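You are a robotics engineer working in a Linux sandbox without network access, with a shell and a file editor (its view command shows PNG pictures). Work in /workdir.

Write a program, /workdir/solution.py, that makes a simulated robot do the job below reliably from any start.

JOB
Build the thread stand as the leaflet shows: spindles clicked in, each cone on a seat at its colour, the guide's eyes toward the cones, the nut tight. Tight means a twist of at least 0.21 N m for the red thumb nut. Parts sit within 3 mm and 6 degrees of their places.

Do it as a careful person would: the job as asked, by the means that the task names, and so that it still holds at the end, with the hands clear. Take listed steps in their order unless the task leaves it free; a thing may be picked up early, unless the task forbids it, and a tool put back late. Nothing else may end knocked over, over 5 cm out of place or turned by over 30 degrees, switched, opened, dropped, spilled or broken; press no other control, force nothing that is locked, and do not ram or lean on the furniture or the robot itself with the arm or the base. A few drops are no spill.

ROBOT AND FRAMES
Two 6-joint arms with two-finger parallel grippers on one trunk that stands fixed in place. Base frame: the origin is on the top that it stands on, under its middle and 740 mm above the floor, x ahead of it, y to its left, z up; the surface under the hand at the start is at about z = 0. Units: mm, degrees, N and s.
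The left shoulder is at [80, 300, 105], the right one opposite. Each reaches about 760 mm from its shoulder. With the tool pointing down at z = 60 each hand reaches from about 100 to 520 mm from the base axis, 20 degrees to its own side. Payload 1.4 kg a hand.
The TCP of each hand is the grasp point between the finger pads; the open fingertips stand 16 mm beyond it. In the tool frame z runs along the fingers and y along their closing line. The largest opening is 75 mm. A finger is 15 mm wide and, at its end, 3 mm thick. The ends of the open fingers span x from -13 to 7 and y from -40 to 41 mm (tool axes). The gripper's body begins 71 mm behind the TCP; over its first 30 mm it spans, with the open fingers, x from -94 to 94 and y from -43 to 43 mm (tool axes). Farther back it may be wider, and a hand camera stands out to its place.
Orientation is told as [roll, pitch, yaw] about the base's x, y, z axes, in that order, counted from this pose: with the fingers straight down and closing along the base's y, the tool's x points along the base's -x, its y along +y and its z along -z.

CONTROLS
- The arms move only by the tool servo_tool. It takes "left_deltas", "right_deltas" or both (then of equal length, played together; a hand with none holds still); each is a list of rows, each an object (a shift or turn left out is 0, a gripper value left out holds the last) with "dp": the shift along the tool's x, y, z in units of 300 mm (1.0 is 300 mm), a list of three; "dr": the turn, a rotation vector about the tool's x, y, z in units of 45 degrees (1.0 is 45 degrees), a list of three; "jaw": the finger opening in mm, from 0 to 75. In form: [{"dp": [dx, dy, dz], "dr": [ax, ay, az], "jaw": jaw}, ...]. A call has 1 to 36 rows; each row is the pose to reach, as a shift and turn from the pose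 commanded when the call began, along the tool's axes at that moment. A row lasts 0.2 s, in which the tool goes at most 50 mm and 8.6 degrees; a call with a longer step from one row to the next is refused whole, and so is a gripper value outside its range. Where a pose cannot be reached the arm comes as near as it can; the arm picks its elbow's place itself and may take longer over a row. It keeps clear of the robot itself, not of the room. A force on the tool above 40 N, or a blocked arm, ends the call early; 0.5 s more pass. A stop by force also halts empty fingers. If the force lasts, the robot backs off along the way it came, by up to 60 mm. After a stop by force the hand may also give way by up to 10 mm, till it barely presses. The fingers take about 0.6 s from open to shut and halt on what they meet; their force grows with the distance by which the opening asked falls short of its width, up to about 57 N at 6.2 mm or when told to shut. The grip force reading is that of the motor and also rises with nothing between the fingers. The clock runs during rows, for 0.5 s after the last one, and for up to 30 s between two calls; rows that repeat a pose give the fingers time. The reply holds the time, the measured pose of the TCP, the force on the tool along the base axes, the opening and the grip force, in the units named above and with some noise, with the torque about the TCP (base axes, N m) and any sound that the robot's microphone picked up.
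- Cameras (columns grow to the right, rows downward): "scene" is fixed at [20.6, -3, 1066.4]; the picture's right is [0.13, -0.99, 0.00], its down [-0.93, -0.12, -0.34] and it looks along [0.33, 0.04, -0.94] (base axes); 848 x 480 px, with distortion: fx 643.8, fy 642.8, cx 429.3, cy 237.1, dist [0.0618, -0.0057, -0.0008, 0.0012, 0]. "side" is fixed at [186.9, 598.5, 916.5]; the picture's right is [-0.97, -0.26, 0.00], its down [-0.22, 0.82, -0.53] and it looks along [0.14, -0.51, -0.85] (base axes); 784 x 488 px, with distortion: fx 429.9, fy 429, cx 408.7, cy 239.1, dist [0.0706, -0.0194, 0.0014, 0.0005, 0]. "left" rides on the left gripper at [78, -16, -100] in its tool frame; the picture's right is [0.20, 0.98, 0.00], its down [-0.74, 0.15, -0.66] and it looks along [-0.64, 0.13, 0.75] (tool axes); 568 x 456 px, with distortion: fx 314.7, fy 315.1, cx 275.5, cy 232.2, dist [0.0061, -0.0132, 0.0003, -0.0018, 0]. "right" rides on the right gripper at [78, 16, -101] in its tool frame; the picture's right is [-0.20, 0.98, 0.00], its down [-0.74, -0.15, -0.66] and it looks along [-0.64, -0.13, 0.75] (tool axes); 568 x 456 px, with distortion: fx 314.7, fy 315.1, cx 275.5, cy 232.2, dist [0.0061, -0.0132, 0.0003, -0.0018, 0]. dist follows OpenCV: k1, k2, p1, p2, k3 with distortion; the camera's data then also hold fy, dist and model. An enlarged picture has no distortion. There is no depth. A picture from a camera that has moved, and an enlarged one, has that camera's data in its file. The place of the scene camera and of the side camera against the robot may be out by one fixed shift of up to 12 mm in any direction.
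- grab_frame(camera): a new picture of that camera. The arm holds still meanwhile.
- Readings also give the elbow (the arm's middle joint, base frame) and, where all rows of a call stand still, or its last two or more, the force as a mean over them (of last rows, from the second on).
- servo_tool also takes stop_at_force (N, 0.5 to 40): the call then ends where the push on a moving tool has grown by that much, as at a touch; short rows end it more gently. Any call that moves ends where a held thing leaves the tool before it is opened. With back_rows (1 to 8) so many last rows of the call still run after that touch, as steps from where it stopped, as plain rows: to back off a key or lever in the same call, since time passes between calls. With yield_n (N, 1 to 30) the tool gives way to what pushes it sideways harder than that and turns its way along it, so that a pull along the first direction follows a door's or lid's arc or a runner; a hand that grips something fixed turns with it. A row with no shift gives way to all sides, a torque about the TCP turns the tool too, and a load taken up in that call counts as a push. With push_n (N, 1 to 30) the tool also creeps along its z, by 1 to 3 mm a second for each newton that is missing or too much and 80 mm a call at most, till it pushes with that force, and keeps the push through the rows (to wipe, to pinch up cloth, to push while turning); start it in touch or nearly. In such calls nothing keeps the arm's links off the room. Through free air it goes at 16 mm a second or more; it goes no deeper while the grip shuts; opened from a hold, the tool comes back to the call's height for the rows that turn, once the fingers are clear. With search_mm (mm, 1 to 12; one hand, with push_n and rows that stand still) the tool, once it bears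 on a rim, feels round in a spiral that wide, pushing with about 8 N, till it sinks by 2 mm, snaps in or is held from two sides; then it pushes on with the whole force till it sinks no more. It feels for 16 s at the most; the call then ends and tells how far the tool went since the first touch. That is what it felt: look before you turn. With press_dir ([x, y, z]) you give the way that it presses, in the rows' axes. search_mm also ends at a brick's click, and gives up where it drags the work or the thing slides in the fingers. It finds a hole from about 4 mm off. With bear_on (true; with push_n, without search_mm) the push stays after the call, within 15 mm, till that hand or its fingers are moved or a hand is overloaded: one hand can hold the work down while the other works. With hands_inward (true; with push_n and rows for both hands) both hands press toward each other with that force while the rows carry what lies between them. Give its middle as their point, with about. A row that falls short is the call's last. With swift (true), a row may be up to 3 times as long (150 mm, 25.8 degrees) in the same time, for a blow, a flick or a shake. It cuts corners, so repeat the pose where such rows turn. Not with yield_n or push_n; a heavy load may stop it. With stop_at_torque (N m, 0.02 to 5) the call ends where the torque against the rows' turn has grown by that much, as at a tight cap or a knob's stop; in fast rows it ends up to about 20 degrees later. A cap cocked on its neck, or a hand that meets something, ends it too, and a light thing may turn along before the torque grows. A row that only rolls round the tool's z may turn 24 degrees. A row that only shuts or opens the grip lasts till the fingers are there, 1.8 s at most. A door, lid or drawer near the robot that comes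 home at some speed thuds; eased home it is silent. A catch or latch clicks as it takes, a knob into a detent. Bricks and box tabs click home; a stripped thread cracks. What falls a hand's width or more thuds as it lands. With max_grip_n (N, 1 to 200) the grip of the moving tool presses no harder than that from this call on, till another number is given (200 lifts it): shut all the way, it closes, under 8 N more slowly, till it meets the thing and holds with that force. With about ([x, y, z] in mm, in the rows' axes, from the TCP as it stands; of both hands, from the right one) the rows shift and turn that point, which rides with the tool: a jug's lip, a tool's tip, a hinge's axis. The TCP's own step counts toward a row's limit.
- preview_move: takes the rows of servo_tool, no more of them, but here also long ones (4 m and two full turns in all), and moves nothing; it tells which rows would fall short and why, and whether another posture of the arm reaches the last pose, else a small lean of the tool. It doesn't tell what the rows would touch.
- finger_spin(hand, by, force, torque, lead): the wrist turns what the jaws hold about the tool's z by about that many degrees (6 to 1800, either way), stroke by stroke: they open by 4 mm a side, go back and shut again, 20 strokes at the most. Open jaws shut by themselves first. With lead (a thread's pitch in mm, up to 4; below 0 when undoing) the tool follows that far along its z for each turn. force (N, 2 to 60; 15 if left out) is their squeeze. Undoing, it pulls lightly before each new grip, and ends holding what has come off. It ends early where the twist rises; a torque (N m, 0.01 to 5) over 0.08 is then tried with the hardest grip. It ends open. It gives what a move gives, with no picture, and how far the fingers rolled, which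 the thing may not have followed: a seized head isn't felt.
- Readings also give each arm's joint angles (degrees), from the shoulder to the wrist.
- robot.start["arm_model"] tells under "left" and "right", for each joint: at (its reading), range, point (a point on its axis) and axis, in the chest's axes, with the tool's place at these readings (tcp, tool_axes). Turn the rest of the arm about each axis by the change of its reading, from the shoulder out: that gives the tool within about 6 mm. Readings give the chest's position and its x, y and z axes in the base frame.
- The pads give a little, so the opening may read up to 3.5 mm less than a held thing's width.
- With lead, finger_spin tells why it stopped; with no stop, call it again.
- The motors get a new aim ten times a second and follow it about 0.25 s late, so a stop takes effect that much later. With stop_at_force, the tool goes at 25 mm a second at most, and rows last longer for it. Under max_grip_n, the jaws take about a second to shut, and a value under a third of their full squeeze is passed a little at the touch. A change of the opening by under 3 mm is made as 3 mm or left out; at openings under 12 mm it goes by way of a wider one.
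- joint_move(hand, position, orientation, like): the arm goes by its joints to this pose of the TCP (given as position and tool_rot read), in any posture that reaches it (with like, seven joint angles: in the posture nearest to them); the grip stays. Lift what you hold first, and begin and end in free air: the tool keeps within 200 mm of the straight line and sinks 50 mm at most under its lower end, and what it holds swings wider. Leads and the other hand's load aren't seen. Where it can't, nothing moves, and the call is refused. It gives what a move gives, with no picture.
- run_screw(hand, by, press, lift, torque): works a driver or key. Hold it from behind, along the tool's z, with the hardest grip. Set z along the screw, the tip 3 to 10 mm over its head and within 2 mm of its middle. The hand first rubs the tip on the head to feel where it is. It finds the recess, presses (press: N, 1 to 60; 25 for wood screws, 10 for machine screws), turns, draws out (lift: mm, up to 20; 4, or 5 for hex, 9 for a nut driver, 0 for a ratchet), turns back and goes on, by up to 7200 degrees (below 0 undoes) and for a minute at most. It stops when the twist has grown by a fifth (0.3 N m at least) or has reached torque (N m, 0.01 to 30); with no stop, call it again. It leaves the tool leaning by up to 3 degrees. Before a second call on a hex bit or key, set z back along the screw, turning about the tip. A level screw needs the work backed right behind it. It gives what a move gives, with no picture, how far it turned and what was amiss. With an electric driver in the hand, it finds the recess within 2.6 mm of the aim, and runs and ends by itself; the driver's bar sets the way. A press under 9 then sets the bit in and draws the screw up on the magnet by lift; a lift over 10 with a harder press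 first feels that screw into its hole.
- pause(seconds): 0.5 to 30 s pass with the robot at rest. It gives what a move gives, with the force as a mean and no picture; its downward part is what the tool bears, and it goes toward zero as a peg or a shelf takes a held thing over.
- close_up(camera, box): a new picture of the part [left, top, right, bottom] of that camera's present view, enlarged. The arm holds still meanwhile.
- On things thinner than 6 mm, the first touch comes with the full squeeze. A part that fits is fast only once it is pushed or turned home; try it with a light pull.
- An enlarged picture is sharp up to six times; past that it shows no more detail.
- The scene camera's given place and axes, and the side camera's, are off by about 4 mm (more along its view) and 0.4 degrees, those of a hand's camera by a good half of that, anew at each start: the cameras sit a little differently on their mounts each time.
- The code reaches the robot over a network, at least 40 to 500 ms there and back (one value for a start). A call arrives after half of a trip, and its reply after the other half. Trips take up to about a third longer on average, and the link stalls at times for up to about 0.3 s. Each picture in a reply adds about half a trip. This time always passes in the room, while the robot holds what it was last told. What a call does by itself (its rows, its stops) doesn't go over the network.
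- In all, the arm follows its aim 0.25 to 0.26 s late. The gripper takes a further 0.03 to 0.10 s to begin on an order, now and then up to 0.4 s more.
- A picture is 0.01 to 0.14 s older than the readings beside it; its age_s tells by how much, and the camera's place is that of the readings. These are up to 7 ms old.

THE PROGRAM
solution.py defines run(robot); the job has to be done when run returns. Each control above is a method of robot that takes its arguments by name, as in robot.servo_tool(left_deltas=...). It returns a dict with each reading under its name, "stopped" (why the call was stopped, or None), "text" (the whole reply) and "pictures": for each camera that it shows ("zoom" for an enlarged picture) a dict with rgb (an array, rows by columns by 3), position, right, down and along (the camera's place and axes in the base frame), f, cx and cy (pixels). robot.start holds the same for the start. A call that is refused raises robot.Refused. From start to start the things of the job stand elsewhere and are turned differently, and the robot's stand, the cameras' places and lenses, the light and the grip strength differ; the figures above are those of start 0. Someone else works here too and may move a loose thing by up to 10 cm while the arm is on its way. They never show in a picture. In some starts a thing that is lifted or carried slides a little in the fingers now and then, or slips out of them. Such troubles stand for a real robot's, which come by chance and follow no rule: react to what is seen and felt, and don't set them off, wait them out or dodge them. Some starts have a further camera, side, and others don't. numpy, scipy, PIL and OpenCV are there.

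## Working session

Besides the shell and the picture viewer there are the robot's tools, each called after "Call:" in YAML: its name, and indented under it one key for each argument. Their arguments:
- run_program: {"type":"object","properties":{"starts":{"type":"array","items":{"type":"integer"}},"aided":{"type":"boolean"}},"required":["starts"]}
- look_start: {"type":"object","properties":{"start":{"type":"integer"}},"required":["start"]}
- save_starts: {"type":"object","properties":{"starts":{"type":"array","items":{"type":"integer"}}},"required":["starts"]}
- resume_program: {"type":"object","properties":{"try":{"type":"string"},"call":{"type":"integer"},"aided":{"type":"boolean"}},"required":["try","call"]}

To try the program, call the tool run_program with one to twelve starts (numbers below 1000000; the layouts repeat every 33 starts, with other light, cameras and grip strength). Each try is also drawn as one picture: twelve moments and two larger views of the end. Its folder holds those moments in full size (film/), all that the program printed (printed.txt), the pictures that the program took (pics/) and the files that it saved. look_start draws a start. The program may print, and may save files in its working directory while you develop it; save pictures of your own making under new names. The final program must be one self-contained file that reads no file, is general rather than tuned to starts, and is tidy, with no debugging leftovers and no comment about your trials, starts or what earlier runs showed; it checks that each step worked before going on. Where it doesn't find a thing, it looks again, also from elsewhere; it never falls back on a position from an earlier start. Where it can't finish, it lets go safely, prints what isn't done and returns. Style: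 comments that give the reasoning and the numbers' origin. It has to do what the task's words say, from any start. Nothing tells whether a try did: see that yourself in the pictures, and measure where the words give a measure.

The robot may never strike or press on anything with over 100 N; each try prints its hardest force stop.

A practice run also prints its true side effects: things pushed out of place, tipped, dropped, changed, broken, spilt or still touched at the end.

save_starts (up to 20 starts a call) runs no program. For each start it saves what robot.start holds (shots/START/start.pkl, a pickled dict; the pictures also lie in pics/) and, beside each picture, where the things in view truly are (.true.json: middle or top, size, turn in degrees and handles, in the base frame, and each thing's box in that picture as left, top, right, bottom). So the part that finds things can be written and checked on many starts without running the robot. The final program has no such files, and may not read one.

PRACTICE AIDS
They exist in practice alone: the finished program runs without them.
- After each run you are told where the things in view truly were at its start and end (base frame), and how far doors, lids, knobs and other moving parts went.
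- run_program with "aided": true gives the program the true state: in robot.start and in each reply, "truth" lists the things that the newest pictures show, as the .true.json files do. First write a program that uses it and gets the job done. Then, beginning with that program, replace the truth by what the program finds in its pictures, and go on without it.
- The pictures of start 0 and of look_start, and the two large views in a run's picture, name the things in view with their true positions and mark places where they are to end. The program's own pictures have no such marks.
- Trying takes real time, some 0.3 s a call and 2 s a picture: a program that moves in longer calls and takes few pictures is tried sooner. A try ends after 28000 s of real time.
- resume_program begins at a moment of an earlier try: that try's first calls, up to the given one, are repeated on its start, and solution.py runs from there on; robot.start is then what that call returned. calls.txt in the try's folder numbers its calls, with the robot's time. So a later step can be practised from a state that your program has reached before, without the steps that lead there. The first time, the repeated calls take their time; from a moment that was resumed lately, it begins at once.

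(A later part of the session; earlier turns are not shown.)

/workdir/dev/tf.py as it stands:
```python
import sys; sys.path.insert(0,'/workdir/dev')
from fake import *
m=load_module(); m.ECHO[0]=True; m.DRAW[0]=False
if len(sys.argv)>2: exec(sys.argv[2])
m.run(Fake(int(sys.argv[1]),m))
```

```bash
cd /workdir; wc -l src/*.py; cat dev/build.py; cat dev/dryall.sh; cat dev/ed.py
```

```text
   160 src/10_geometry.py
   217 src/20_shapes.py
   259 src/30_vision.py
    76 src/40_arm.py
   212 src/45_armclass.py
   231 src/50_cell.py
   262 src/55_finding.py
    81 src/60_calibrate.py
   303 src/65_planning.py
   228 src/70_handling.py
   173 src/80_fitting.py
   179 src/85_nut.py
   167 src/88_mending.py
   160 src/90_job.py
  2708 total
import sys,glob
src=''.join(open(f).read() for f in sorted(glob.glob('/workdir/src/*.py')))
extra=''.join(open(f).read() for f in ['/workdir/dev/devtools.py']+sys.argv[1:])
open('/workdir/solution.py','w').write(src+extra)
#!/bin/bash
# dryall.sh starts...
cd /workdir; python3 dev/build.py dev/xlib.py dev/x11.py; cd /tmp/w
printf '%s\n' "$@" | xargs -P2 -I{} sh -c 'mkdir -p d{}; cd d{}; OMP_NUM_THREADS=1 python3 /workdir/dev/tf.py {} "exec(open(\"/workdir/dev/fakepatch.py\").read())" > dry.txt 2>&1'
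for n in "$@"; do echo "$n: $(grep -E '^\[[0-9]+\] (PLAN|strokes)' d$n/dry.txt | sed -E "s/^\[[0-9]+\] PLAN //; s/(teal|pink|yellow|purple|black) cone/c/; s/spindle/sp/; s/seat/se/; s/\('(.)[a-z]*', [0-9]+, ([0-9]+)\)/\1\2/g; s/([0-9]\.[0-9])[0-9]/\1/g; s/[][]//g; s/^[0-9]+ (strokes .)[a-z]* ([0-9.]+) ([0-9.]+).*/\1 \2 \3/" | tr '\n' '|') $(grep -E '^(Trouble|fitted|Giving|calls|[A-Za-z]*Error)' d$n/dry.txt | cut -c1-90 | uniq | tr '\n' ' ')"; done
def sub(f,a,b):
    p='/workdir/src/'+f; s=open(p).read(); assert s.count(a)==1,(f,a,s.count(a)); open(p,'w').write(s.replace(a,b))
def between(f,a,b,new):
    p='/workdir/src/'+f; s=open(p).read(); assert s.count(a)==1,(f,a,s.count(a)); i=s.index(a); j=s.index(b,i) if b else len(s); open(p,'w').write(s[:i]+new+s[j:])
```

```bash
cd /workdir; cat src/45_armclass.py src/50_cell.py
```

```text
def eased(distance):
    """Shares of a way that is so many full rows long, with a soft start and end."""
    n = int(np.ceil(1.5 * distance)) + 1
    t = np.arange(1, n + 1) / n
    return t * t * (3 - 2 * t)


class Arm:
    """One arm: its readings (q), its command (aim), and the model that tells where it truly is."""

    def __init__(self, cell, name):
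        self.cell, self.name = cell, name
        self.side = 1 if name == "right" else -1
        self.foot = shift(*cell.reply["arm_model"][name]["point"][0][:2], 0)
        self.errors = ERRORS[:, 0].copy()
        self.q = self.aim = solve_joints(self.foot, self.read_pose())
        self.mount = inv(self.read_pose()) @ camera_pose(cell.reply["pictures"][name])
        self.way = np.zeros(6)  # on which side of its play each joint lies, -1 to 1
        self.held = self.in_hand = self.hold = None  # the part, its pose in the tool's frame, the opening

    def reading(self, what):
        return np.array(self.cell.reply[f"{self.name}_{what}"])

    def gape(self):
        return float(self.reading("gripper_width"))

    def read_pose(self):
        turned = Rotation.from_euler("xyz", self.reading("tool_rot"), degrees=True)
        return pose(turned.as_rotvec(), self.reading("position")) @ TOOL_DOWN

    def update(self):
        # The pose is the finer reading, but with the elbow near straight it leaves the joints in
        # doubt. So both count, each by its scatter: 0.05 degrees and 0.1 mm.
        q = (self.reading("joint angles")[[0, 1, 3, 4, 5, 6]] - (0, 0, 0, 0, 90, 0)) * DEG
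        q[[0, 4, 5]] *= self.side
        frames, weights = links(self.foot, q), np.repeat([1, 0.05 * DEG / 0.1], 3)
        J = jacobian(frames, frames[-1][:3, 3]) * weights[:, None]
        q += np.linalg.solve(J.T @ J + np.eye(6), J.T @ (twist_between(frames[-1], self.read_pose()) * weights))
        self.way = np.clip(self.way + (q - self.q) / (0.15 * DEG), -1, 1)
        self.q = q
        if self.held:
            self.held.T = self.tcp() @ self.in_hand

    # The model.
    def true_foot(self, errors):
        return self.foot @ pose((*errors[9:11] * DEG, 0), errors[6:9])

    def bias(self, q, way, errors):
        return (errors[:6] + errors[17:23] * gravity(links(self.foot, q)) + errors[23:] * way) * DEG

    def frames(self, q, way=0, errors=None):
        errors = self.errors if errors is None else errors
        return links(self.true_foot(errors), q + self.bias(q, way, errors))

    def true_angles(self, q):
        """The angles that the joints' stops feel. The real foot does not move: the joints make
        up most of what the model has as its shift."""
        foot = shift(-0.6 * self.errors[6:9]) @ self.foot
        return solve_joints(foot, links(self.foot, q)[-1]) + self.errors[:6] * DEG

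    def slack(self, q):
        """Degrees to the nearest limit, be it of the readings or a stop 2 degrees beyond it."""
        return np.minimum(joint_room(q), joint_room(self.true_angles(q)) + 2)

    def lens_mount(self, errors=None):
        errors = self.errors if errors is None else errors
        return shift(errors[11:14]) @ self.mount @ pose(errors[14:17] * DEG)

    def tcp(self):
        return self.frames(self.q, self.way)[-1]

    def joints_for(self, T, way=0):
        """The readings at which the TCP is truly at T."""
        q = solve_joints(self.true_foot(self.errors), T)
        return q - self.bias(q - self.errors[:6] * DEG, way, self.errors)

    def body(self, q=None, opening=None):
        """The hand and the links as things, at present or for many postures."""
        frames = self.frames(self.q, self.way) if q is None else self.frames(q)
        opening = self.gape() if opening is None else opening
        return [Thing("hand", hand_shape(2 * round(opening / 2)), frames[-1]),
                Thing("camera", CAMERA_CASE, frames[-1] @ self.lens_mount()),
                Thing("bracket", BRACKET, frames[-1]),
                *(Thing("link", LINKS[j], frames[j]) for j in (3, 2)),
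                *(Thing("link", LINKS[j], shift(-self.errors[6:9]) @ frames[j]) for j in (1, 0)),
                Thing("foot", KEEP_OUT[0], self.foot)]

    def own_room(self, postures, opening):
        """For each posture, how far the hand and its load keep from the arm's own body and from the
        parked other arm, both truly and by the readings, which the robot goes by. The hand's shape
        is 4 mm on the safe side, which only the other arm needs."""
        parts = [(hand_shape(2 * round(opening / 2)), KEYED[0]), (CAMERA_CASE, self.mount)]
        parts += [(self.held.shape, self.in_hand)] if self.held else []
        other, gaps = self.cell.other(self), []
        for tools in (self.frames(postures)[-1], links(self.foot, postures)[-1]):
            near = (np.linalg.norm(tools[:, :2, 3] - other.foot[:2, 3], axis=1) < 400).any()
            for arm, q, grace in [(self, postures, 4)] + [(other, other.parked(), 0)] * int(near):
                for link, shape in zip([arm.foot, *links(arm.foot, q)], KEEP_OUT):
                    gaps.append(grace + clearance([Thing("part", part, inv(link) @ tools @ T) for part, T in parts],
                                                  [Thing("link", shape, KEYED[0])]))
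        return np.min(gaps, 0)

    def parked(self):
        """High up and turned to its own side, where it is out of the way and of the pictures."""
        heading = -self.side * 50 * DEG
        place = self.foot[:3, 3] + (290 * np.cos(heading), 290 * np.sin(heading), 330)
        return self.joints_for(shift(place) @ tool_turn(heading, 40 * DEG))

    # Motion.
    def send(self, aims, jaw=None, **options):
        """Commands these postures, one to a row. A call's rows count from its first pose, so
        20 rows of 8 degrees keep their turn under half a circle."""
        path = np.vstack([self.aim, aims])
        poses = links(self.foot, path)[-1]
        steps = np.linalg.norm(twist_between(poses[:-1], poses[1:]).reshape(-1, 2, 3), axis=2)
        parts = (steps / (8.3 * DEG, 48)).max(1).astype(int) + 1
        aims = [aim for a, b, n in zip(path, path[1:], parts) for aim in np.linspace(a, b, n + 1)[1:]]
        for first in range(0, len(aims), 20):
            batch = np.array(aims[first:first + 20])
            rows = [{"dp": (T[:3, 3] / 300).tolist(),
                     "dr": (Rotation.from_matrix(T[:3, :3]).as_rotvec() / (45 * DEG)).tolist(),
                     **({} if jaw is None else {"jaw": float(jaw)})}
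                    for T in inv(links(self.foot, self.aim)[-1]) @ links(self.foot, batch)[-1]]
            reply = self.cell.call("servo_tool", **{self.name + "_deltas": rows}, **options)
            self.aim = batch[-1]
            stopped = reply["stopped"] or "out of reach" * ("out of reach" in reply["text"])
            if stopped:
                self.take_up_command()
            # A part that has only swung round between the pads still keeps them apart.
            if self.held and jaw is None and self.gape() < self.hold - 4:
                part, self.held = self.held, None
                raise Lost(part, "has slipped out of the fingers")
            if stopped:
                raise Stopped(f"the {self.name} arm stopped: {stopped}")

    def take_up_command(self):
        """Rows count from the command, which a stop leaves unknown. joint_move sets it anew."""
        T = links(self.foot, self.q)[-1]
        self.aim = self.q
        turned = Rotation.from_matrix((T @ TOOL_DOWN)[:3, :3]).as_euler("xyz", degrees=True)
        self.cell.call("joint_move", hand=self.name, position=T[:3, 3].tolist(),
                       orientation=turned.tolist())

    def lead(self, lead, step):
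        """How far the command must lead for a step. A joint that goes on keeps its lag; one that
        turns back gets a little less than its usual friction, as falling short is easier to mend."""
        onward = np.maximum(lead * np.sign(step), 0.75 * FRICTION)
        return np.sign(step) * np.where(np.abs(step) > 0.7 * DEG, FRICTION, np.minimum(onward, 2.5 * FRICTION))

    def follow(self, postures, jaw=None, wait=0, **options):
        """Goes through the postures, after some rows' wait for the fingers. Each joint's command
        leads by what its friction takes."""
        lead, resting, aims = self.aim - self.q, self.q, [self.aim] * wait
        for q in postures:
            moving = np.abs(q - resting) > 0.05 * DEG
            lead = np.where(moving, self.lead(lead, q - resting), lead)
            resting = np.where(moving, q, resting)
            aims.append(np.clip(resting + lead, LOW, HIGH))
        self.send(aims + aims[-1:], jaw, **options)

    def line_to(self, T, pace=25.0):
        """Postures along the straight line to T, up to pace mm apart."""
        start = self.tcp()
        twist = twist_between(start, T)
        rows = max(np.linalg.norm(twist[3:]) / pace, np.linalg.norm(twist[:3]) / (6 * DEG))
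        poses = np.array([nudged(start, twist * share) for share in eased(rows)])
        plain = self.joints_for(poses)
        if self.slack(plain).min() < 0.5:
            raise Trouble(f"the {self.name} arm cannot reach along that line")
        steps = np.diff(np.vstack([self.joints_for(start), plain]), axis=0)
        ways = itertools.accumulate(steps, lambda way, step: np.clip(way + step / (0.08 * DEG), -1, 1),
                                    initial=self.way)
        return self.joints_for(poses, np.array(list(ways))[1:])

    def glide(self, T, pace=25.0, jaw=None):
        self.follow(self.line_to(T, pace), jaw)

    def settle(self, T, within=0.5, point=(0, 0, 0)):
        """Brings a point on the hand (tool frame) to within so many mm of its place at T, seen
        from above. The big joints stick and slip by some mm, so the wrist does the last part,
        in those directions in which it has a lever of 100 mm."""
        for step in range(9):
            here = apply(self.tcp(), point)
            miss = apply(T, point) - here
            lever = jacobian(self.frames(self.q), here)[3:5, 3:5]
            change = np.linalg.pinv(lever, 100 / np.linalg.norm(lever, 2)) @ miss[:2]
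            rest = np.linalg.norm(miss[:2] - lever @ change)
            if np.linalg.norm(miss) > 3 or (miss[2] < -1.5 and step < 2) or rest > max(within, 0.8):
                self.glide(T)
            elif np.linalg.norm(lever @ change) > within:
                self.follow([self.q + np.r_[0, 0, 0, change, 0]])
            else:
                break

    def bear(self, T, point, force, torque=(0, 0, 0)):
        """The command at which the hand, held at T, presses on a point with this force (N) and
        torque (N m). Simply aiming deeper would push sideways as well."""
        q = self.joints_for(T)
        J = jacobian(self.frames(q), point)
        return q + (np.dot(torque, J[:3]) + np.dot(force, J[3:]) / 1000) / STIFFNESS

    def ramp(self, aims, step=1.0):
        """Moves the command through these postures, by some degrees a row, and rests."""
        rows = [self.aim]
        for aim in aims:
            rows += list(np.linspace(rows[-1], aim, int(np.abs(aim - rows[-1]).max() / (step * DEG)) + 2)[1:])
        self.send(rows[1:] + rows[-1:] * 2)

    def jaws(self, opening, rows=4, **options):
        self.send([self.aim] * rows, opening, **options)


# ----------------------------------------------------------------------------------------------
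# The cell: both arms, the cameras and all that is known to stand on the table.
# ----------------------------------------------------------------------------------------------
FAR = 45.0  # clearances beyond this all count the same


def clearance(movers, obstacles):
    """The least gap between the movers, which have many poses each, and the obstacles."""
    points = np.concatenate([apply(m.T, m.shape.skin) for m in movers], -2).astype(np.float32)
    gaps = np.full(len(points), FAR)
    low, high = points.min(1), points.max(1)
    for thing in obstacles:
        corners = apply(thing.T, thing.shape.corners)
        lo, hi = corners.min(0) - FAR, corners.max(0) + FAR
        rows = np.flatnonzero(((high > lo) & (low < hi)).all(1))
        row, column = np.nonzero(((points[rows] > lo) & (points[rows] < hi)).all(2))
        if len(row):
            np.minimum.at(gaps, rows[row], thing.shape.gap(apply(inv(thing.T), points[rows[row], column])))
    return gaps


def canopy(height, with_leaflet=False):
    """Room to keep out of where it is not known what stands there: the table up to some height,
    and the strip beyond the arms' reach in which a leaflet may lean."""
    solids = [box((130, 900), (-900, 900), (0, height))]
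    if with_leaflet:
        solids.append(Solid([(x, y, z) for y in (-900, 900) for x, z in ((510, 0), (670, 280), (900, 280), (900, 0))]))
    return Thing("canopy", Shape(solids), np.eye(4))


class Cell:
    def __init__(self, robot):
        self.robot, self.reply = robot, robot.start
        self.random = np.random.default_rng(0)
        self.arms = [Arm(self, "left"), Arm(self, "right")]
        self.fixed = {name: picture for name, picture in robot.start["pictures"].items()
                      if name not in ("left", "right")}
        self.places = {name: camera_pose(picture) for name, picture in self.fixed.items()}
        self.lenses = {name: Lens(picture) for name, picture in robot.start["pictures"].items()}
        self.things, self.tables, self.clicks = [], {}, 0
        # The table, sunk a little as fingertips have to work right on it, and the scene camera's pole.
        self.fixtures = [Thing("table", Shape([box((-500, 1500), (-1500, 1500), (-100, -10))]), np.eye(4)),
                         Thing("pole", Shape([drum((65, 0), (65, 70)), drum((40, 0), (40, 1000))]), np.eye(4))]
        self.unknown = [canopy(205, True)]
        self.whim = 0.0  # chance in the plans' costs, so that a new attempt differs from one that failed

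    def call(self, name, **arguments):
        try:
            reply = getattr(self.robot, name)(**arguments)
        except self.robot.Refused as refusal:
            raise Trouble(f"{name} was refused: {refusal}")
        self.clicks += any(sound in reply["text"].partition("heard")[2] for sound in ("snap", "click"))
        if "left_position" in reply:
            self.reply = reply
            for arm in self.arms:
                arm.update()
        return reply

    def other(self, arm):
        return self.arms[arm is self.arms[0]]

    # Pictures.
    def view(self, eye, about=None, width=None):
        """A picture by an arm or a fixed camera; enlarged if a point and a width (mm) are given."""
        name = eye.name if isinstance(eye, Arm) else eye
        T = eye.tcp() @ eye.lens_mount() if isinstance(eye, Arm) else self.places[name]
        lens = self.lenses[name]
        if about is None:
            picture = self.call("grab_frame", camera=name)["pictures"][name]
        else:
            local = apply(inv(T), about)
            # Six times is the most that an enlarged picture resolves.
            half = np.clip(width / 2 * lens.focal[0] / max(local[2], 30), lens.size[1] / 12, lens.size[1] / 2)
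            half = half * lens.size / lens.size[1]
            middle = np.clip(lens.project(local), half, lens.size - half)
            frame = [int(round(v)) for v in (*(middle - half), *(middle + half))]
            picture = self.call("close_up", camera=name, box=frame)["pictures"]["zoom"]
        return View(picture, Thing(name, None, T), self.blockers(eye))

    def blockers(self, eye):
        return [part for arm in self.arms for part in arm.body()
                if not (arm is eye and part.name in ("camera", "bracket"))] + self.fixtures[1:] * (eye != "scene")

    # Keeping clear.
    def standing(self, *without):
        held = [arm.held for arm in self.arms]
        return [thing for thing in self.things if thing not in held and thing not in without]

    @contextlib.contextmanager
    def avoiding(self, things):
        before, self.unknown = self.unknown, self.unknown + things
        try:
            yield
        finally:
            self.unknown = before

    def room(self, arm, postures, opening=None, around=None):
        """For each posture, the arm's clearance. Unless the obstacles are given, all count, and
        so does what the arm carries."""
        opening = arm.gape() if opening is None else opening
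        hand, camera, bracket, wrist, forearm = arm.body(postures, opening)[:5]
        movers = [hand, camera, bracket]
        if around is None:
            other = self.other(arm)
            around = self.standing() + self.unknown + other.body() + [other.held] * bool(other.held)
            movers += [arm.held.at(hand.T @ arm.in_hand)] if arm.held else []
        around = around + self.fixtures
        # The links are only roughly known, so they keep 10 mm more.
        return np.min([arm.own_room(postures, opening), clearance(movers, around),
                       clearance([wrist, forearm], around) - 10, clearance([camera], self.fixtures) - 10], 0)

    def raised(self, arm, q, rise):
        """The posture with the hand so much higher; it tips outward where the wrist runs out."""
        T = arm.frames(q)[-1]
        inward = unit((arm.foot[:3, 3] - T[:3, 3]) * (1, 1, 0))
        for pull in (0, 30, 60, 100, 150):
            high = arm.joints_for(shift(UP * rise + inward * pull) @ T)
            beyond = arm.true_angles(high) - high
            if np.isfinite(beyond).all():
                return np.clip(high, LOW + np.maximum(3 * DEG, DEG - beyond), HIGH - np.maximum(3 * DEG, DEG + beyond))
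        return q

    def rows_through(self, arm, corners):
        """Postures along straight lines in joint space, paced to 40 mm and 7 degrees a row."""
        fine = np.vstack([np.linspace(a, b, 30) for a, b in zip(corners, corners[1:])])
        poses = links(arm.foot, fine)[-1]
        steps = twist_between(poses[:-1], poses[1:])
        rows = np.maximum.reduce([np.linalg.norm(steps[:, 3:], axis=1) / 40,
                                  np.linalg.norm(steps[:, :3], axis=1) / (7 * DEG),
                                  np.abs(np.diff(fine, axis=0)).max(1) / (9 * DEG)])
        done = np.r_[0, np.cumsum(rows + 1e-9)]
        # Three rows to speed up and three to slow down.
        speeds = np.minimum(1, np.minimum(*(np.arange(1, int(done[-1]) + 5)[::k] for k in (1, -1))) / 4)
        marks = np.cumsum(speeds) / speeds.sum() * done[-1]
        return np.stack([np.interp(marks, done, joint) for joint in fine.T], 1)

    def detours(self, arm, goal):
        """Lists of postures on the way to a goal: none, then both ends raised more and more, then
        with a posture in between that is drawn by lot."""
        heights = [arm.frames(q)[-1][2, 3] for q in (arm.q, goal)]
        yield []
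        for height in (140, 200, 260, 320, 400):
            yield [self.raised(arm, q, max(height - z, 25)) for q, z in zip((arm.q, goal), heights)]
        vias = self.random.normal((arm.q + goal) / 2, 0.6, (400, 6))
        vias = vias[(arm.slack(vias) > 5) & (links(arm.foot, vias)[-1][:, 2, 3] > 200)]
        for k, via in enumerate(itertools.islice(self.free(arm, vias), 30)):
            rise = (0, 60, 120)[k % 3]
            yield [self.raised(arm, arm.q, rise), via, self.raised(arm, goal, rise)] if rise else [via]

    def route(self, arm, goal, opening=None, tries=36, least=17):
        """Rows to a posture that keep 25 mm from all things, less only near the two ends. Failing
        that, the widest way will do down to so many mm, and a narrow one is taken at half speed."""
        if arm.slack(goal) < 0:
            return None
        best = (-np.inf, None)
        for tried, detour in enumerate(itertools.islice(self.detours(arm, goal), tries)):
            rows = self.rows_through(arm, [arm.q, *detour, goal])
            path = np.vstack([arm.q, rows])
            checked = np.vstack([path[0], np.stack([(path[1:] + path[:-1]) / 2, path[1:]], 1).reshape(-1, 6)])
            gaps = self.room(arm, checked, opening)
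            places = links(arm.foot, checked)[-1][:, :3, 3]
            ends = [gaps[k] - 3 + 0.2 * np.linalg.norm(places - places[k], axis=1) for k in (0, -1)]
            width = 25 + (gaps - np.minimum(np.minimum(*ends), 25)).min()
            if width > best[0]:
                best = (width, rows if width > 17 else checked[1:])
            if best[0] >= (25 if tried < 5 else 20):
                break
        return best[1] if best[0] > least else None

    def travel(self, arm, goal, opening=None):
        rows = self.route(arm, goal, opening, least=12 - 2 * self.whim)
        if rows is None:
            raise Trouble(f"no free way for the {arm.name} arm")
        arm.follow(rows, opening)

    def park(self, arm):
        if np.abs(arm.parked() - arm.q).max() > 3 * DEG:
            self.travel(arm, arm.parked())

    # Looking.
    def outlooks(self, arm, target, distance, elevation, bearing=(-180, 180), count=20000):
        """Postures in which the hand's camera has the target in the half of its picture that
        the fingers leave free. The ranges tell where the camera may be, seen from the target."""
        far = self.random.uniform(*distance, count)
        up, around, roll, pitch, pan = (self.random.uniform(*span, count) * DEG for span in
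                                        (elevation, bearing, (-180, 180), (-27, -12), (-20, 20)))
        T = shift(target) @ turn(2, around) @ turn(1, -up - np.pi / 2)
        T[:, :3, 3] -= T[:, :3, 2] * far[:, None]
        postures = arm.joints_for(T @ turn(2, roll) @ turn(1, pan) @ turn(0, pitch) @ inv(arm.lens_mount()))
        postures = postures[(joint_room(postures) > 6) & (np.abs(postures[:, 0]) < 100 * DEG)]
        # Near its own foot the arm would refuse to go on, and its first joint would swing wildly.
        frames = links(arm.foot, postures)
        outside = np.min([np.linalg.norm(T[:, :2, 3] - arm.foot[:2, 3], axis=1) - least for T, least in
                          ((frames[-1], 150), (frames[-1] @ arm.mount, 150), (frames[3], 120))], 0) > 0
        return postures[outside & (arm.slack(postures) > 6)]

    def sight(self, arm, q, points, things, farthest=np.inf):
        """Which of the points the arm's camera would see from this posture."""
        hand, _, _, *arm_links = arm.body(q)
        T, lens = hand.T @ arm.lens_mount(), self.lenses[arm.name]
        local = apply(inv(T), points)
        seen = lens.holds(lens.project(local), 10) & (local[:, 2] > 0) & (np.linalg.norm(local, axis=1) < farthest)
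        seen[seen] = ~hidden(points[seen], T[:3, 3], [hand, *arm_links, *self.other(arm).body(), *things])
        return seen

    def go_and_look(self, arm, postures, points, things, costs=0.0, needed=0.85):
        """Goes to the nearest of the postures that is free and shows the points."""
        costs = costs + np.linalg.norm((postures - arm.q) * (1, 1, 1, 0.7, 0.7, 0.5), axis=1)
        ranked = []
        for q in itertools.islice(self.free(arm, postures[np.argsort(costs)]), 120):
            share = self.sight(arm, q, points, things).mean()
            if share > 0.3:
                ranked.append((-min(share, needed), len(ranked), q))
            if sum(entry[0] == -needed for entry in ranked) == 3:
                break
        for _, _, q in sorted(ranked)[:6]:
            rows = self.route(arm, q, tries=6)
            if rows is not None:
                arm.follow(rows)
                return True
        return False

    def free(self, arm, postures):
        """Those of the postures, in their order, that keep 20 mm from everything."""
        for first in range(0, len(postures), 40):
            batch = postures[first:first + 40]
            # A camera has no need to dip among the cones.
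            above = clearance(arm.body(batch)[:2], [canopy(105)])
            yield from batch[np.minimum(self.room(arm, batch) - 10, above) > 20]
```

```bash
cd /workdir; cat src/20_shapes.py src/40_arm.py
```

```text
# ----------------------------------------------------------------------------------------------
# Shapes. An edge sample is a row of 12: point, tangent, outward direction, and the colour that
# the inner side has more of (zero where that depends on the background).
# ----------------------------------------------------------------------------------------------
ANY = (0, 0, 0)
BRIGHT = (1 / 3, 1 / 3, 1 / 3)
DARK = (-1 / 3, -1 / 3, -1 / 3)
RED = (0.6, -0.6, 0)


def line(a, b, outward, colour=ANY, step=3.0):
    a, b = np.array(a, float), np.array(b, float)
    n = max(3, int(np.linalg.norm(b - a) / step))
    points = a + (b - a) * ((np.arange(n) + 1) / (n + 1))[:, None]
    return np.hstack([points, np.tile(np.r_[unit(b - a), outward, colour], (n, 1))])


def ring(radius, z, colour=ANY, middle=(0, 0)):
    n = int(16 + 1.5 * radius)
    a = (np.arange(n) + 0.5) * 2 * np.pi / n
    out = np.c_[np.cos(a), np.sin(a), np.zeros(n)]
    return np.c_[out * radius + (*middle, z), np.cross(UP, out), out, np.tile(colour, (n, 1))]


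def rectangle(hx, hy, z, colour=ANY, middle=(0, 0), step=3.0):
    corners = np.array([(-hx, -hy, 0), (hx, -hy, 0), (hx, hy, 0), (-hx, hy, 0)]) + (*middle, z)
    sides = [(0, -1, 0), (1, 0, 0), (0, 1, 0), (-1, 0, 0)]
    return np.vstack([line(corners[i], corners[(i + 1) % 4], sides[i], colour, step)
                      for i in range(4)])


def uprights(hx, hy, z0, z1, middle=(0, 0), step=3.0):
    return np.vstack([line((middle[0] + i * hx, middle[1] + j * hy, z0),
                           (middle[0] + i * hx, middle[1] + j * hy, z1), (i, j, 0), ANY, step)
                      for i in (-1, 1) for j in (-1, 1)])


class Shape:
    """Solids, creases, and flanks: cones round z, whose outline depends on where the eye is."""

    def __init__(self, solids, creases=(), flanks=()):
        self.solids = solids
        self.creases = np.vstack([np.zeros((0, 12)), *creases])
        self.flanks = flanks
        self.corners = np.vstack([solid.corners for solid in solids])
        self.low, self.high = self.corners.min(0), self.corners.max(0)

    def edges(self, eye):
        rows = [self.creases]
        for r0, z0, r1, z1, colour in self.flanks:
            grazing = (r0 + (r1 - r0) * (eye[2] - z0) / (z1 - z0)) / max(np.hypot(*eye[:2]), 1e-6)
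            if abs(grazing) < 0.9:
                for side in (-1, 1):
                    a = np.arctan2(eye[1], eye[0]) + side * np.arccos(grazing)
                    out = np.array([np.cos(a), np.sin(a), 0])
                    rows.append(line(out * r0 + UP * z0, out * r1 + UP * z1, out, colour,
                                     min(3.0, abs(z1 - z0) / 8)))
        rows = np.vstack(rows)
        return rows[~self.hides(rows[:, :3], eye, -0.15)]

    def hides(self, points, eye, grow):
        hidden = np.zeros(len(points), bool)
        rays = unit(points - eye)
        for solid in self.solids:
            # Only rays that pass its bounding sphere need the full test.
            offset = solid.middle - eye
            near = ~hidden & (offset @ offset - (rays @ offset) ** 2 < (solid.radius + 3) ** 2)
            hidden[near] = solid.hides(points[near], eye, grow)
        return hidden

    def gap(self, points):
        return np.min([solid.gap(points) for solid in self.solids], 0)

    def skin(self):
        """Points on the surface, closer together on small solids."""
        return np.vstack([solid.skin(np.clip(solid.radius / 5, 6, 30)) for solid in self.solids])


class Assembly(Shape):
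    """Shapes that are fast on each other, each with its pose."""

    def __init__(self, members):
        super().__init__([Solid(apply(T, solid.corners)) for shape, T in members for solid in shape.solids])
        self.members = members

    def edges(self, eye):
        rows = []
        for shape, T in self.members:
            own = shape.edges(apply(inv(T), eye))
            rows.append(np.hstack([apply(T, own[:, :3]), own[:, 3:6] @ T[:3, :3].T, own[:, 6:9] @ T[:3, :3].T, own[:, 9:]]))
        rows = np.vstack(rows)
        return rows[~self.hides(rows[:, :3], eye, -0.15)]


class Thing:
    """A shape at a pose. With a covariance, a fit may move it."""

    def __init__(self, name, shape, T, cov=None):
        self.name, self.shape, self.T, self.cov = name, shape, T, cov
        self.site = None  # where it sits in the stand, once it is fitted
        self.lost = False
        self.haunts = []  # where it was taken from and where it is bound for, as it may drop in there

    def at(self, T, cov=None):
        return Thing(self.name, self.shape, T, cov)

    def middle(self):
        return apply(self.T, (self.shape.low + self.shape.high) / 2)

    def size(self):
        return np.linalg.norm(self.shape.high - self.shape.low)


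# The parts' sizes were measured in enlarged pictures. Each frame has its origin in the middle of
# the part's underside and z up as the part stands in the finished stand.
PLATE_TOP = 18.0
HOLES = [(72.0 * k, -22.0) for k in range(-2, 3)]
SOCKET, SOCKET_TOP = (0.0, 40.0), 40.0


def base_shape():
    z = PLATE_TOP
    creases = [line((-182, 60, z), (182, 60, z), (0, 1, 0), BRIGHT, 6),
               line((-182, -60, z), (-182, 60, z), (-1, 0, 0), BRIGHT, 6),
               line((182, -60, z), (182, 60, z), (1, 0, 0), BRIGHT, 6),
               rectangle(7.5, 7.5, SOCKET_TOP, DARK, SOCKET),
               rectangle(16, 16, SOCKET_TOP, ANY, SOCKET, 5)]
    for x, y in HOLES:
        creases += [ring(5.2, z, DARK, (x, y)),
                    line((x - 16, -52, z), (x + 16, -52, z), (0, 1, 0), DARK, 4),
                    line((x - 16, -59, z), (x - 16, -52, z), (-1, 0, 0), DARK),
                    line((x + 16, -59, z), (x + 16, -52, z), (1, 0, 0), DARK)]
    creases += [line((x - 20, -60, z), (x + 20, -60, z), (0, -1, 0), BRIGHT, 6)
                for x in (-108, -36, 36, 108)]
    return Shape([box((-182, 182), (-60, 60), (0, z)), box((-16, 16), (24, 56), (z, SOCKET_TOP))],
                 creases)


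def mast_shape():
    tenon = [(4.6, SHOULDER), (4.6, 174.8), (3.35, 176)]
    solids = [box((-7, 7), (-7, 7), (0, SHOULDER)),
              Solid([(i * half, j * half, z) for half, z in tenon for i in (-1, 1) for j in (-1, 1)]),
              drum((3, 176), (3, 191.5), (1.9, MAST_TOP))]
    creases = [uprights(7, 7, 0, SHOULDER, step=5), rectangle(7, 7, 0, step=1.5),
               rectangle(7, 7, SHOULDER, step=1.5), uprights(4.6, 4.6, SHOULDER, 174.8, step=2),
               *(rectangle(half, half, z, step=2) for half, z in tenon[1:]), ring(1.9, MAST_TOP)]
    return Shape(solids, creases, [(3, 177, 3, 191, ANY)])


def bar_shape():
    solids = [box((-155, 155), (-10, 10), (0, 11.6))]
    creases = [rectangle(155, 9.9, 0.2, step=5), rectangle(155, 9.9, 11.6, step=5),
               uprights(155, 9.9, 0, 12), rectangle(5.05, 5.05, 11.6, step=1.5)]
    for x, _ in HOLES:
        solids.append(box((x - 5, x + 5), (-35, -25), (7, 8)))
        creases += [ring(5.4, 8.5, BRIGHT, (x, -30)),
                    *(line((x + 0.55 * side, -11, 8.5), (x + 0.55 * side, -24, 8.5), (side, 0, 0), BRIGHT)
                      for side in (-1, 1))]
    return Shape(solids, creases)


def leaflet_shape():
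    """A card of 420 x 300 mm that leans back by 30 degrees, with its prop behind it."""
    foot, top = np.array([0, 0, 6]), np.array([0, 150, 266])
    ends = np.array([(-210, 0, 0), (210, 0, 0)])
    solid = Solid([end + corner for end in ends for corner in ((0, 0, 0), foot, top, (0, 165, 0))])
    return Shape([solid], [line(*(ends + foot), (0, -1, -2), BRIGHT, 8), line(*(ends + top), top, ANY, 8),
                           *(line(end + foot, end + top, unit(end), ANY, 8) for end in ends)])


SHOULDER, MAST_TOP = 165.0, 193.0
BASE, MAST, BAR = base_shape(), mast_shape(), bar_shape()
PIN = 11.5
SPINDLE = Shape([drum((5, 1.2), (5, 93.5), (2.5, 96)), drum((8.9, PIN), (8.9, 14), (8.4, 14.6))],
                [ring(5, 1.2), ring(8.9, PIN), ring(8.4, 14.6), ring(5, 93.5), ring(2.5, 96)],
                [(4.95, 16, 4.95, 92, ANY), (4.95, 2, 4.95, 11, ANY)])
SEAT = Shape([drum((27, 0), (27, 4)), drum((13, 4), (11.75, 28), (8.5, 34))],
             [ring(27, 0), ring(27, 4), ring(8.5, 34), ring(5.5, 34, DARK)], [(13, 6, 11.75, 28, ANY)])
CONE = Shape([drum((25.4, 0), (25, 6)), drum((24.4, 6), (19, 88)), drum((12.5, 88), (11.5, 100))],
             [ring(25.4, 0), ring(24.4, 6), ring(19, 88), ring(12.5, 88), ring(11.5, 100), ring(8.9, 100, DARK)],
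             [(24.3, 8, 19.15, 86, ANY), (12.4, 89, 11.6, 99, ANY)])
NUT = Shape([drum((9, 0), (9, 4)), drum((15.15, 4), (15.15, 16))],
            [ring(9, 0, RED), ring(15.15, 4, RED), ring(15.15, 16), ring(3.35, 16)], [(9, 0, 9, 4, RED)])
RACK = Shape([box((-130, 130), (-21, 21), (0, 20.5))],
             [rectangle(130, 21, 20.5, step=6), rectangle(130, 21, 0, step=6)])
REST = Shape([box((-115, 115), (-20, 20), (0, 8))], [rectangle(115, 20, 0, step=6)])
LEAFLET = leaflet_shape()


def finger_solids(side, opening):
    """Three slices of a finger; each row is z, its outer edges along x, and its thickness."""
    rows = [(15, -7, 6.5, 3), (-12, -32, 8, 9), (-38, -64, 9, 21), (-50, -100, 10, 30), (-72, -100, 10, 35)]
    cuts = [[(x, side * (opening / 2 + y), z) for x in xs for y in (0, thickness)]
            for z, *xs, thickness in rows]
    return [Solid(cuts[0] + cuts[1]), Solid(cuts[1] + cuts[2]), Solid(cuts[2] + cuts[3] + cuts[4])]


@functools.lru_cache(None)
def hand_shape(opening):
    """The gripper in the tool frame, as the other hand's camera shows it."""
    motor = Solid(drum((29, -88), (29, -200)).corners - (44, 0, 0))
    return Shape([*finger_solids(-1, opening), *finger_solids(1, opening), motor,
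                  box((-100, 10), (-45, 45), (-90, -71)), box((-95, -70), (-30, 30), (-110, -90))])


# The camera's case and its bracket, in the camera's frame, then the arm's links in their frames.
CAMERA_CASE = Shape([box((-22, 22), (-13, 13), (-26, -1))])
BRACKET = Shape([box((-20, 76), (-22, 22), (-126, -110))])
LINKS = [Shape([drum((55, 0), (55, 150))]), Shape([box((-40, 40), (-48, 48), (-40, 300))]),
         Shape([box((-40, 275), (-40, 40), (-35, 95))]), Shape([box((-38, 38), (-45, 45), (-105, 35))])]
# The robot keeps a hand out of these boxes round an arm's foot, its column and its upper link, as
# preview_move tells.
KEEP_OUT = [Shape([box((-36, 36), (-104, 104), (0, 70))]), Shape([box((-55, 55), (-34, 34), (0, 142))]),
            Shape([box((-41, 41), (-27, 27), (-35, 290))])]


# ----------------------------------------------------------------------------------------------
# The arms. Joint angles are kept as six radians, signed alike for both arms. The link lengths
# and joint ranges are those of robot.start["arm_model"], turned back to the zero pose.
# ----------------------------------------------------------------------------------------------
TOOL_DOWN = np.diag([-1.0, 1.0, -1.0, 1.0])
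LOW = np.array([-148, -88, 17, -88, -88, -118]) * DEG  # the elbow is straight at 14, and must not pass that
HIGH = np.array([148, 118, 175, 88, 88, 118]) * DEG
UPPER_ARM, FOREARM, WRIST, REACH = 264.0, (245.0, 0.0, 60.0), 74.0, (44.0, 0.0, 166.3)
LINK_MASS = (1.5, 1.0, 0.5, 1.1)  # kg, rough: they only scale the sag that is calibrated
STIFFNESS = np.array([80, 80, 80, 25, 10, 10])  # N m a radian, from the force readings in a push
FRICTION = np.array([0.24, 0.5, 0.48, 0.45, 0.42, 0.33]) * DEG  # how far a joint rests behind its aim

# What may differ from the readings, as (usual value, deviation), in mm and degrees: joint zeros,
# the foot's place and tilt, the camera's mount, sag per N m of gravity, and play in the joints.
ERRORS = np.array([(0, 0.6), (0.3, 0.6), (-0.65, 0.7), (0, 3), (0, 1.4), (0, 2.5)]
                  + [(2, 15), (0, 15), (-2, 15), (0, 0.35), (-1, 0.45)] + [(0, 2.3)] * 3 + [(0, 0.22)] * 3
                  + [(0, 1e-3), (0.05, 0.04), (0.13, 0.07), (0.14, 0.08), (0.5, 0.2), (0, 1e-3)]
                  + [(-0.15, 0.03), (-0.02, 0.02), (0, 0.02), (-0.02, 0.02), (-0.06, 0.03), (-0.02, 0.02)])
HOME = (370, 0, 110)  # from the foot; the readings are zeroed to tell the TCP's place truly there


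def links(foot, q):
    """Frames of the six joints and of the TCP; q may hold many postures."""
    q = np.moveaxis(np.asarray(q), -1, 0)
    frames = [foot @ turn(2, q[0])]
    for offset, axis, angle in (((20, 0, 105), 1, q[1]), ((0, 0, UPPER_ARM), 1, q[2] - np.pi / 2),
                                (FOREARM, 1, q[3] - np.pi / 2), ((0, 0, -WRIST), 0, -q[4]),
                                ((0, 0, 0), 2, -q[5])):
        frames.append(frames[-1] @ shift(offset) @ turn(axis, angle))
    return frames + [frames[-1] @ TOOL_DOWN @ shift(REACH)]


def jacobian(frames, point):
    """Rows: turn and shift (mm) of a point on the hand for one radian of each joint."""
    axes = np.stack([frames[j][..., :3, k] * sign for j, (k, sign) in
                     enumerate(((2, 1), (1, 1), (1, 1), (1, 1), (0, -1), (2, -1)))], -2)
    levers = np.stack([point - frame[..., :3, 3] for frame in frames[:6]], -2)
    return np.swapaxes(np.concatenate([axes, np.cross(axes, levers)], -1), -1, -2)


def gravity(frames):
    """The joints' torque (N m) from the arm's weight."""
    places = [frame[..., :3, 3] for frame in frames]
    centres = [(places[j] + places[j + 1]) / 2 for j in (1, 2, 3)] + [0.7 * places[5] + 0.3 * places[6]]
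    return sum(-9.81e-3 * mass * jacobian(frames, centre)[..., 5, :] * (np.arange(6) <= last)
               for mass, centre, last in zip(LINK_MASS, centres, (1, 2, 3, 5)))


def solve_joints(foot, T):
    """Joint angles for TCP poses, NaN where the arm is too short. The last two axes meet in the
    plane of the first four links, so the solution is closed."""
    W = inv(foot) @ T @ shift(np.negative(REACH)) @ TOOL_DOWN
    heading = np.arctan2(W[..., 1, 3], W[..., 0, 3])
    W = turn(2, -heading) @ W
    pitch = np.arctan2(W[..., 0, 2], W[..., 2, 2])
    out = W[..., 0, 3] - 20 + WRIST * np.sin(pitch)
    up = W[..., 2, 3] - 105 + WRIST * np.cos(pitch)
    forearm = np.linalg.norm(FOREARM)
    cosine = (out ** 2 + up ** 2 - UPPER_ARM ** 2 - forearm ** 2) / (2 * UPPER_ARM * forearm)
    bend = np.arccos(np.where(np.abs(cosine) <= 1, cosine, np.nan))
    shoulder = np.arctan2(out, up) - np.arctan2(forearm * np.sin(bend), UPPER_ARM + forearm * np.cos(bend))
    elbow = bend + np.arctan2(FOREARM[2], FOREARM[0])
    return np.stack([heading, shoulder, elbow, pitch + np.pi - shoulder - elbow,
                     np.arcsin(np.clip(W[..., 1, 2], -1, 1)), -np.arctan2(W[..., 1, 0], W[..., 1, 1])], -1)


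def joint_room(q):
    """Degrees to the nearest joint limit; negative where there is no such posture."""
    return np.nan_to_num(np.minimum(q - LOW, HIGH - q).min(-1) / DEG, nan=-99)


def tool_turn(heading, tilt):
    """The tool pointing down, tipped by tilt toward a heading, with its closing line level."""
    return turn(2, heading) @ turn(1, np.negative(tilt)) @ TOOL_DOWN
```

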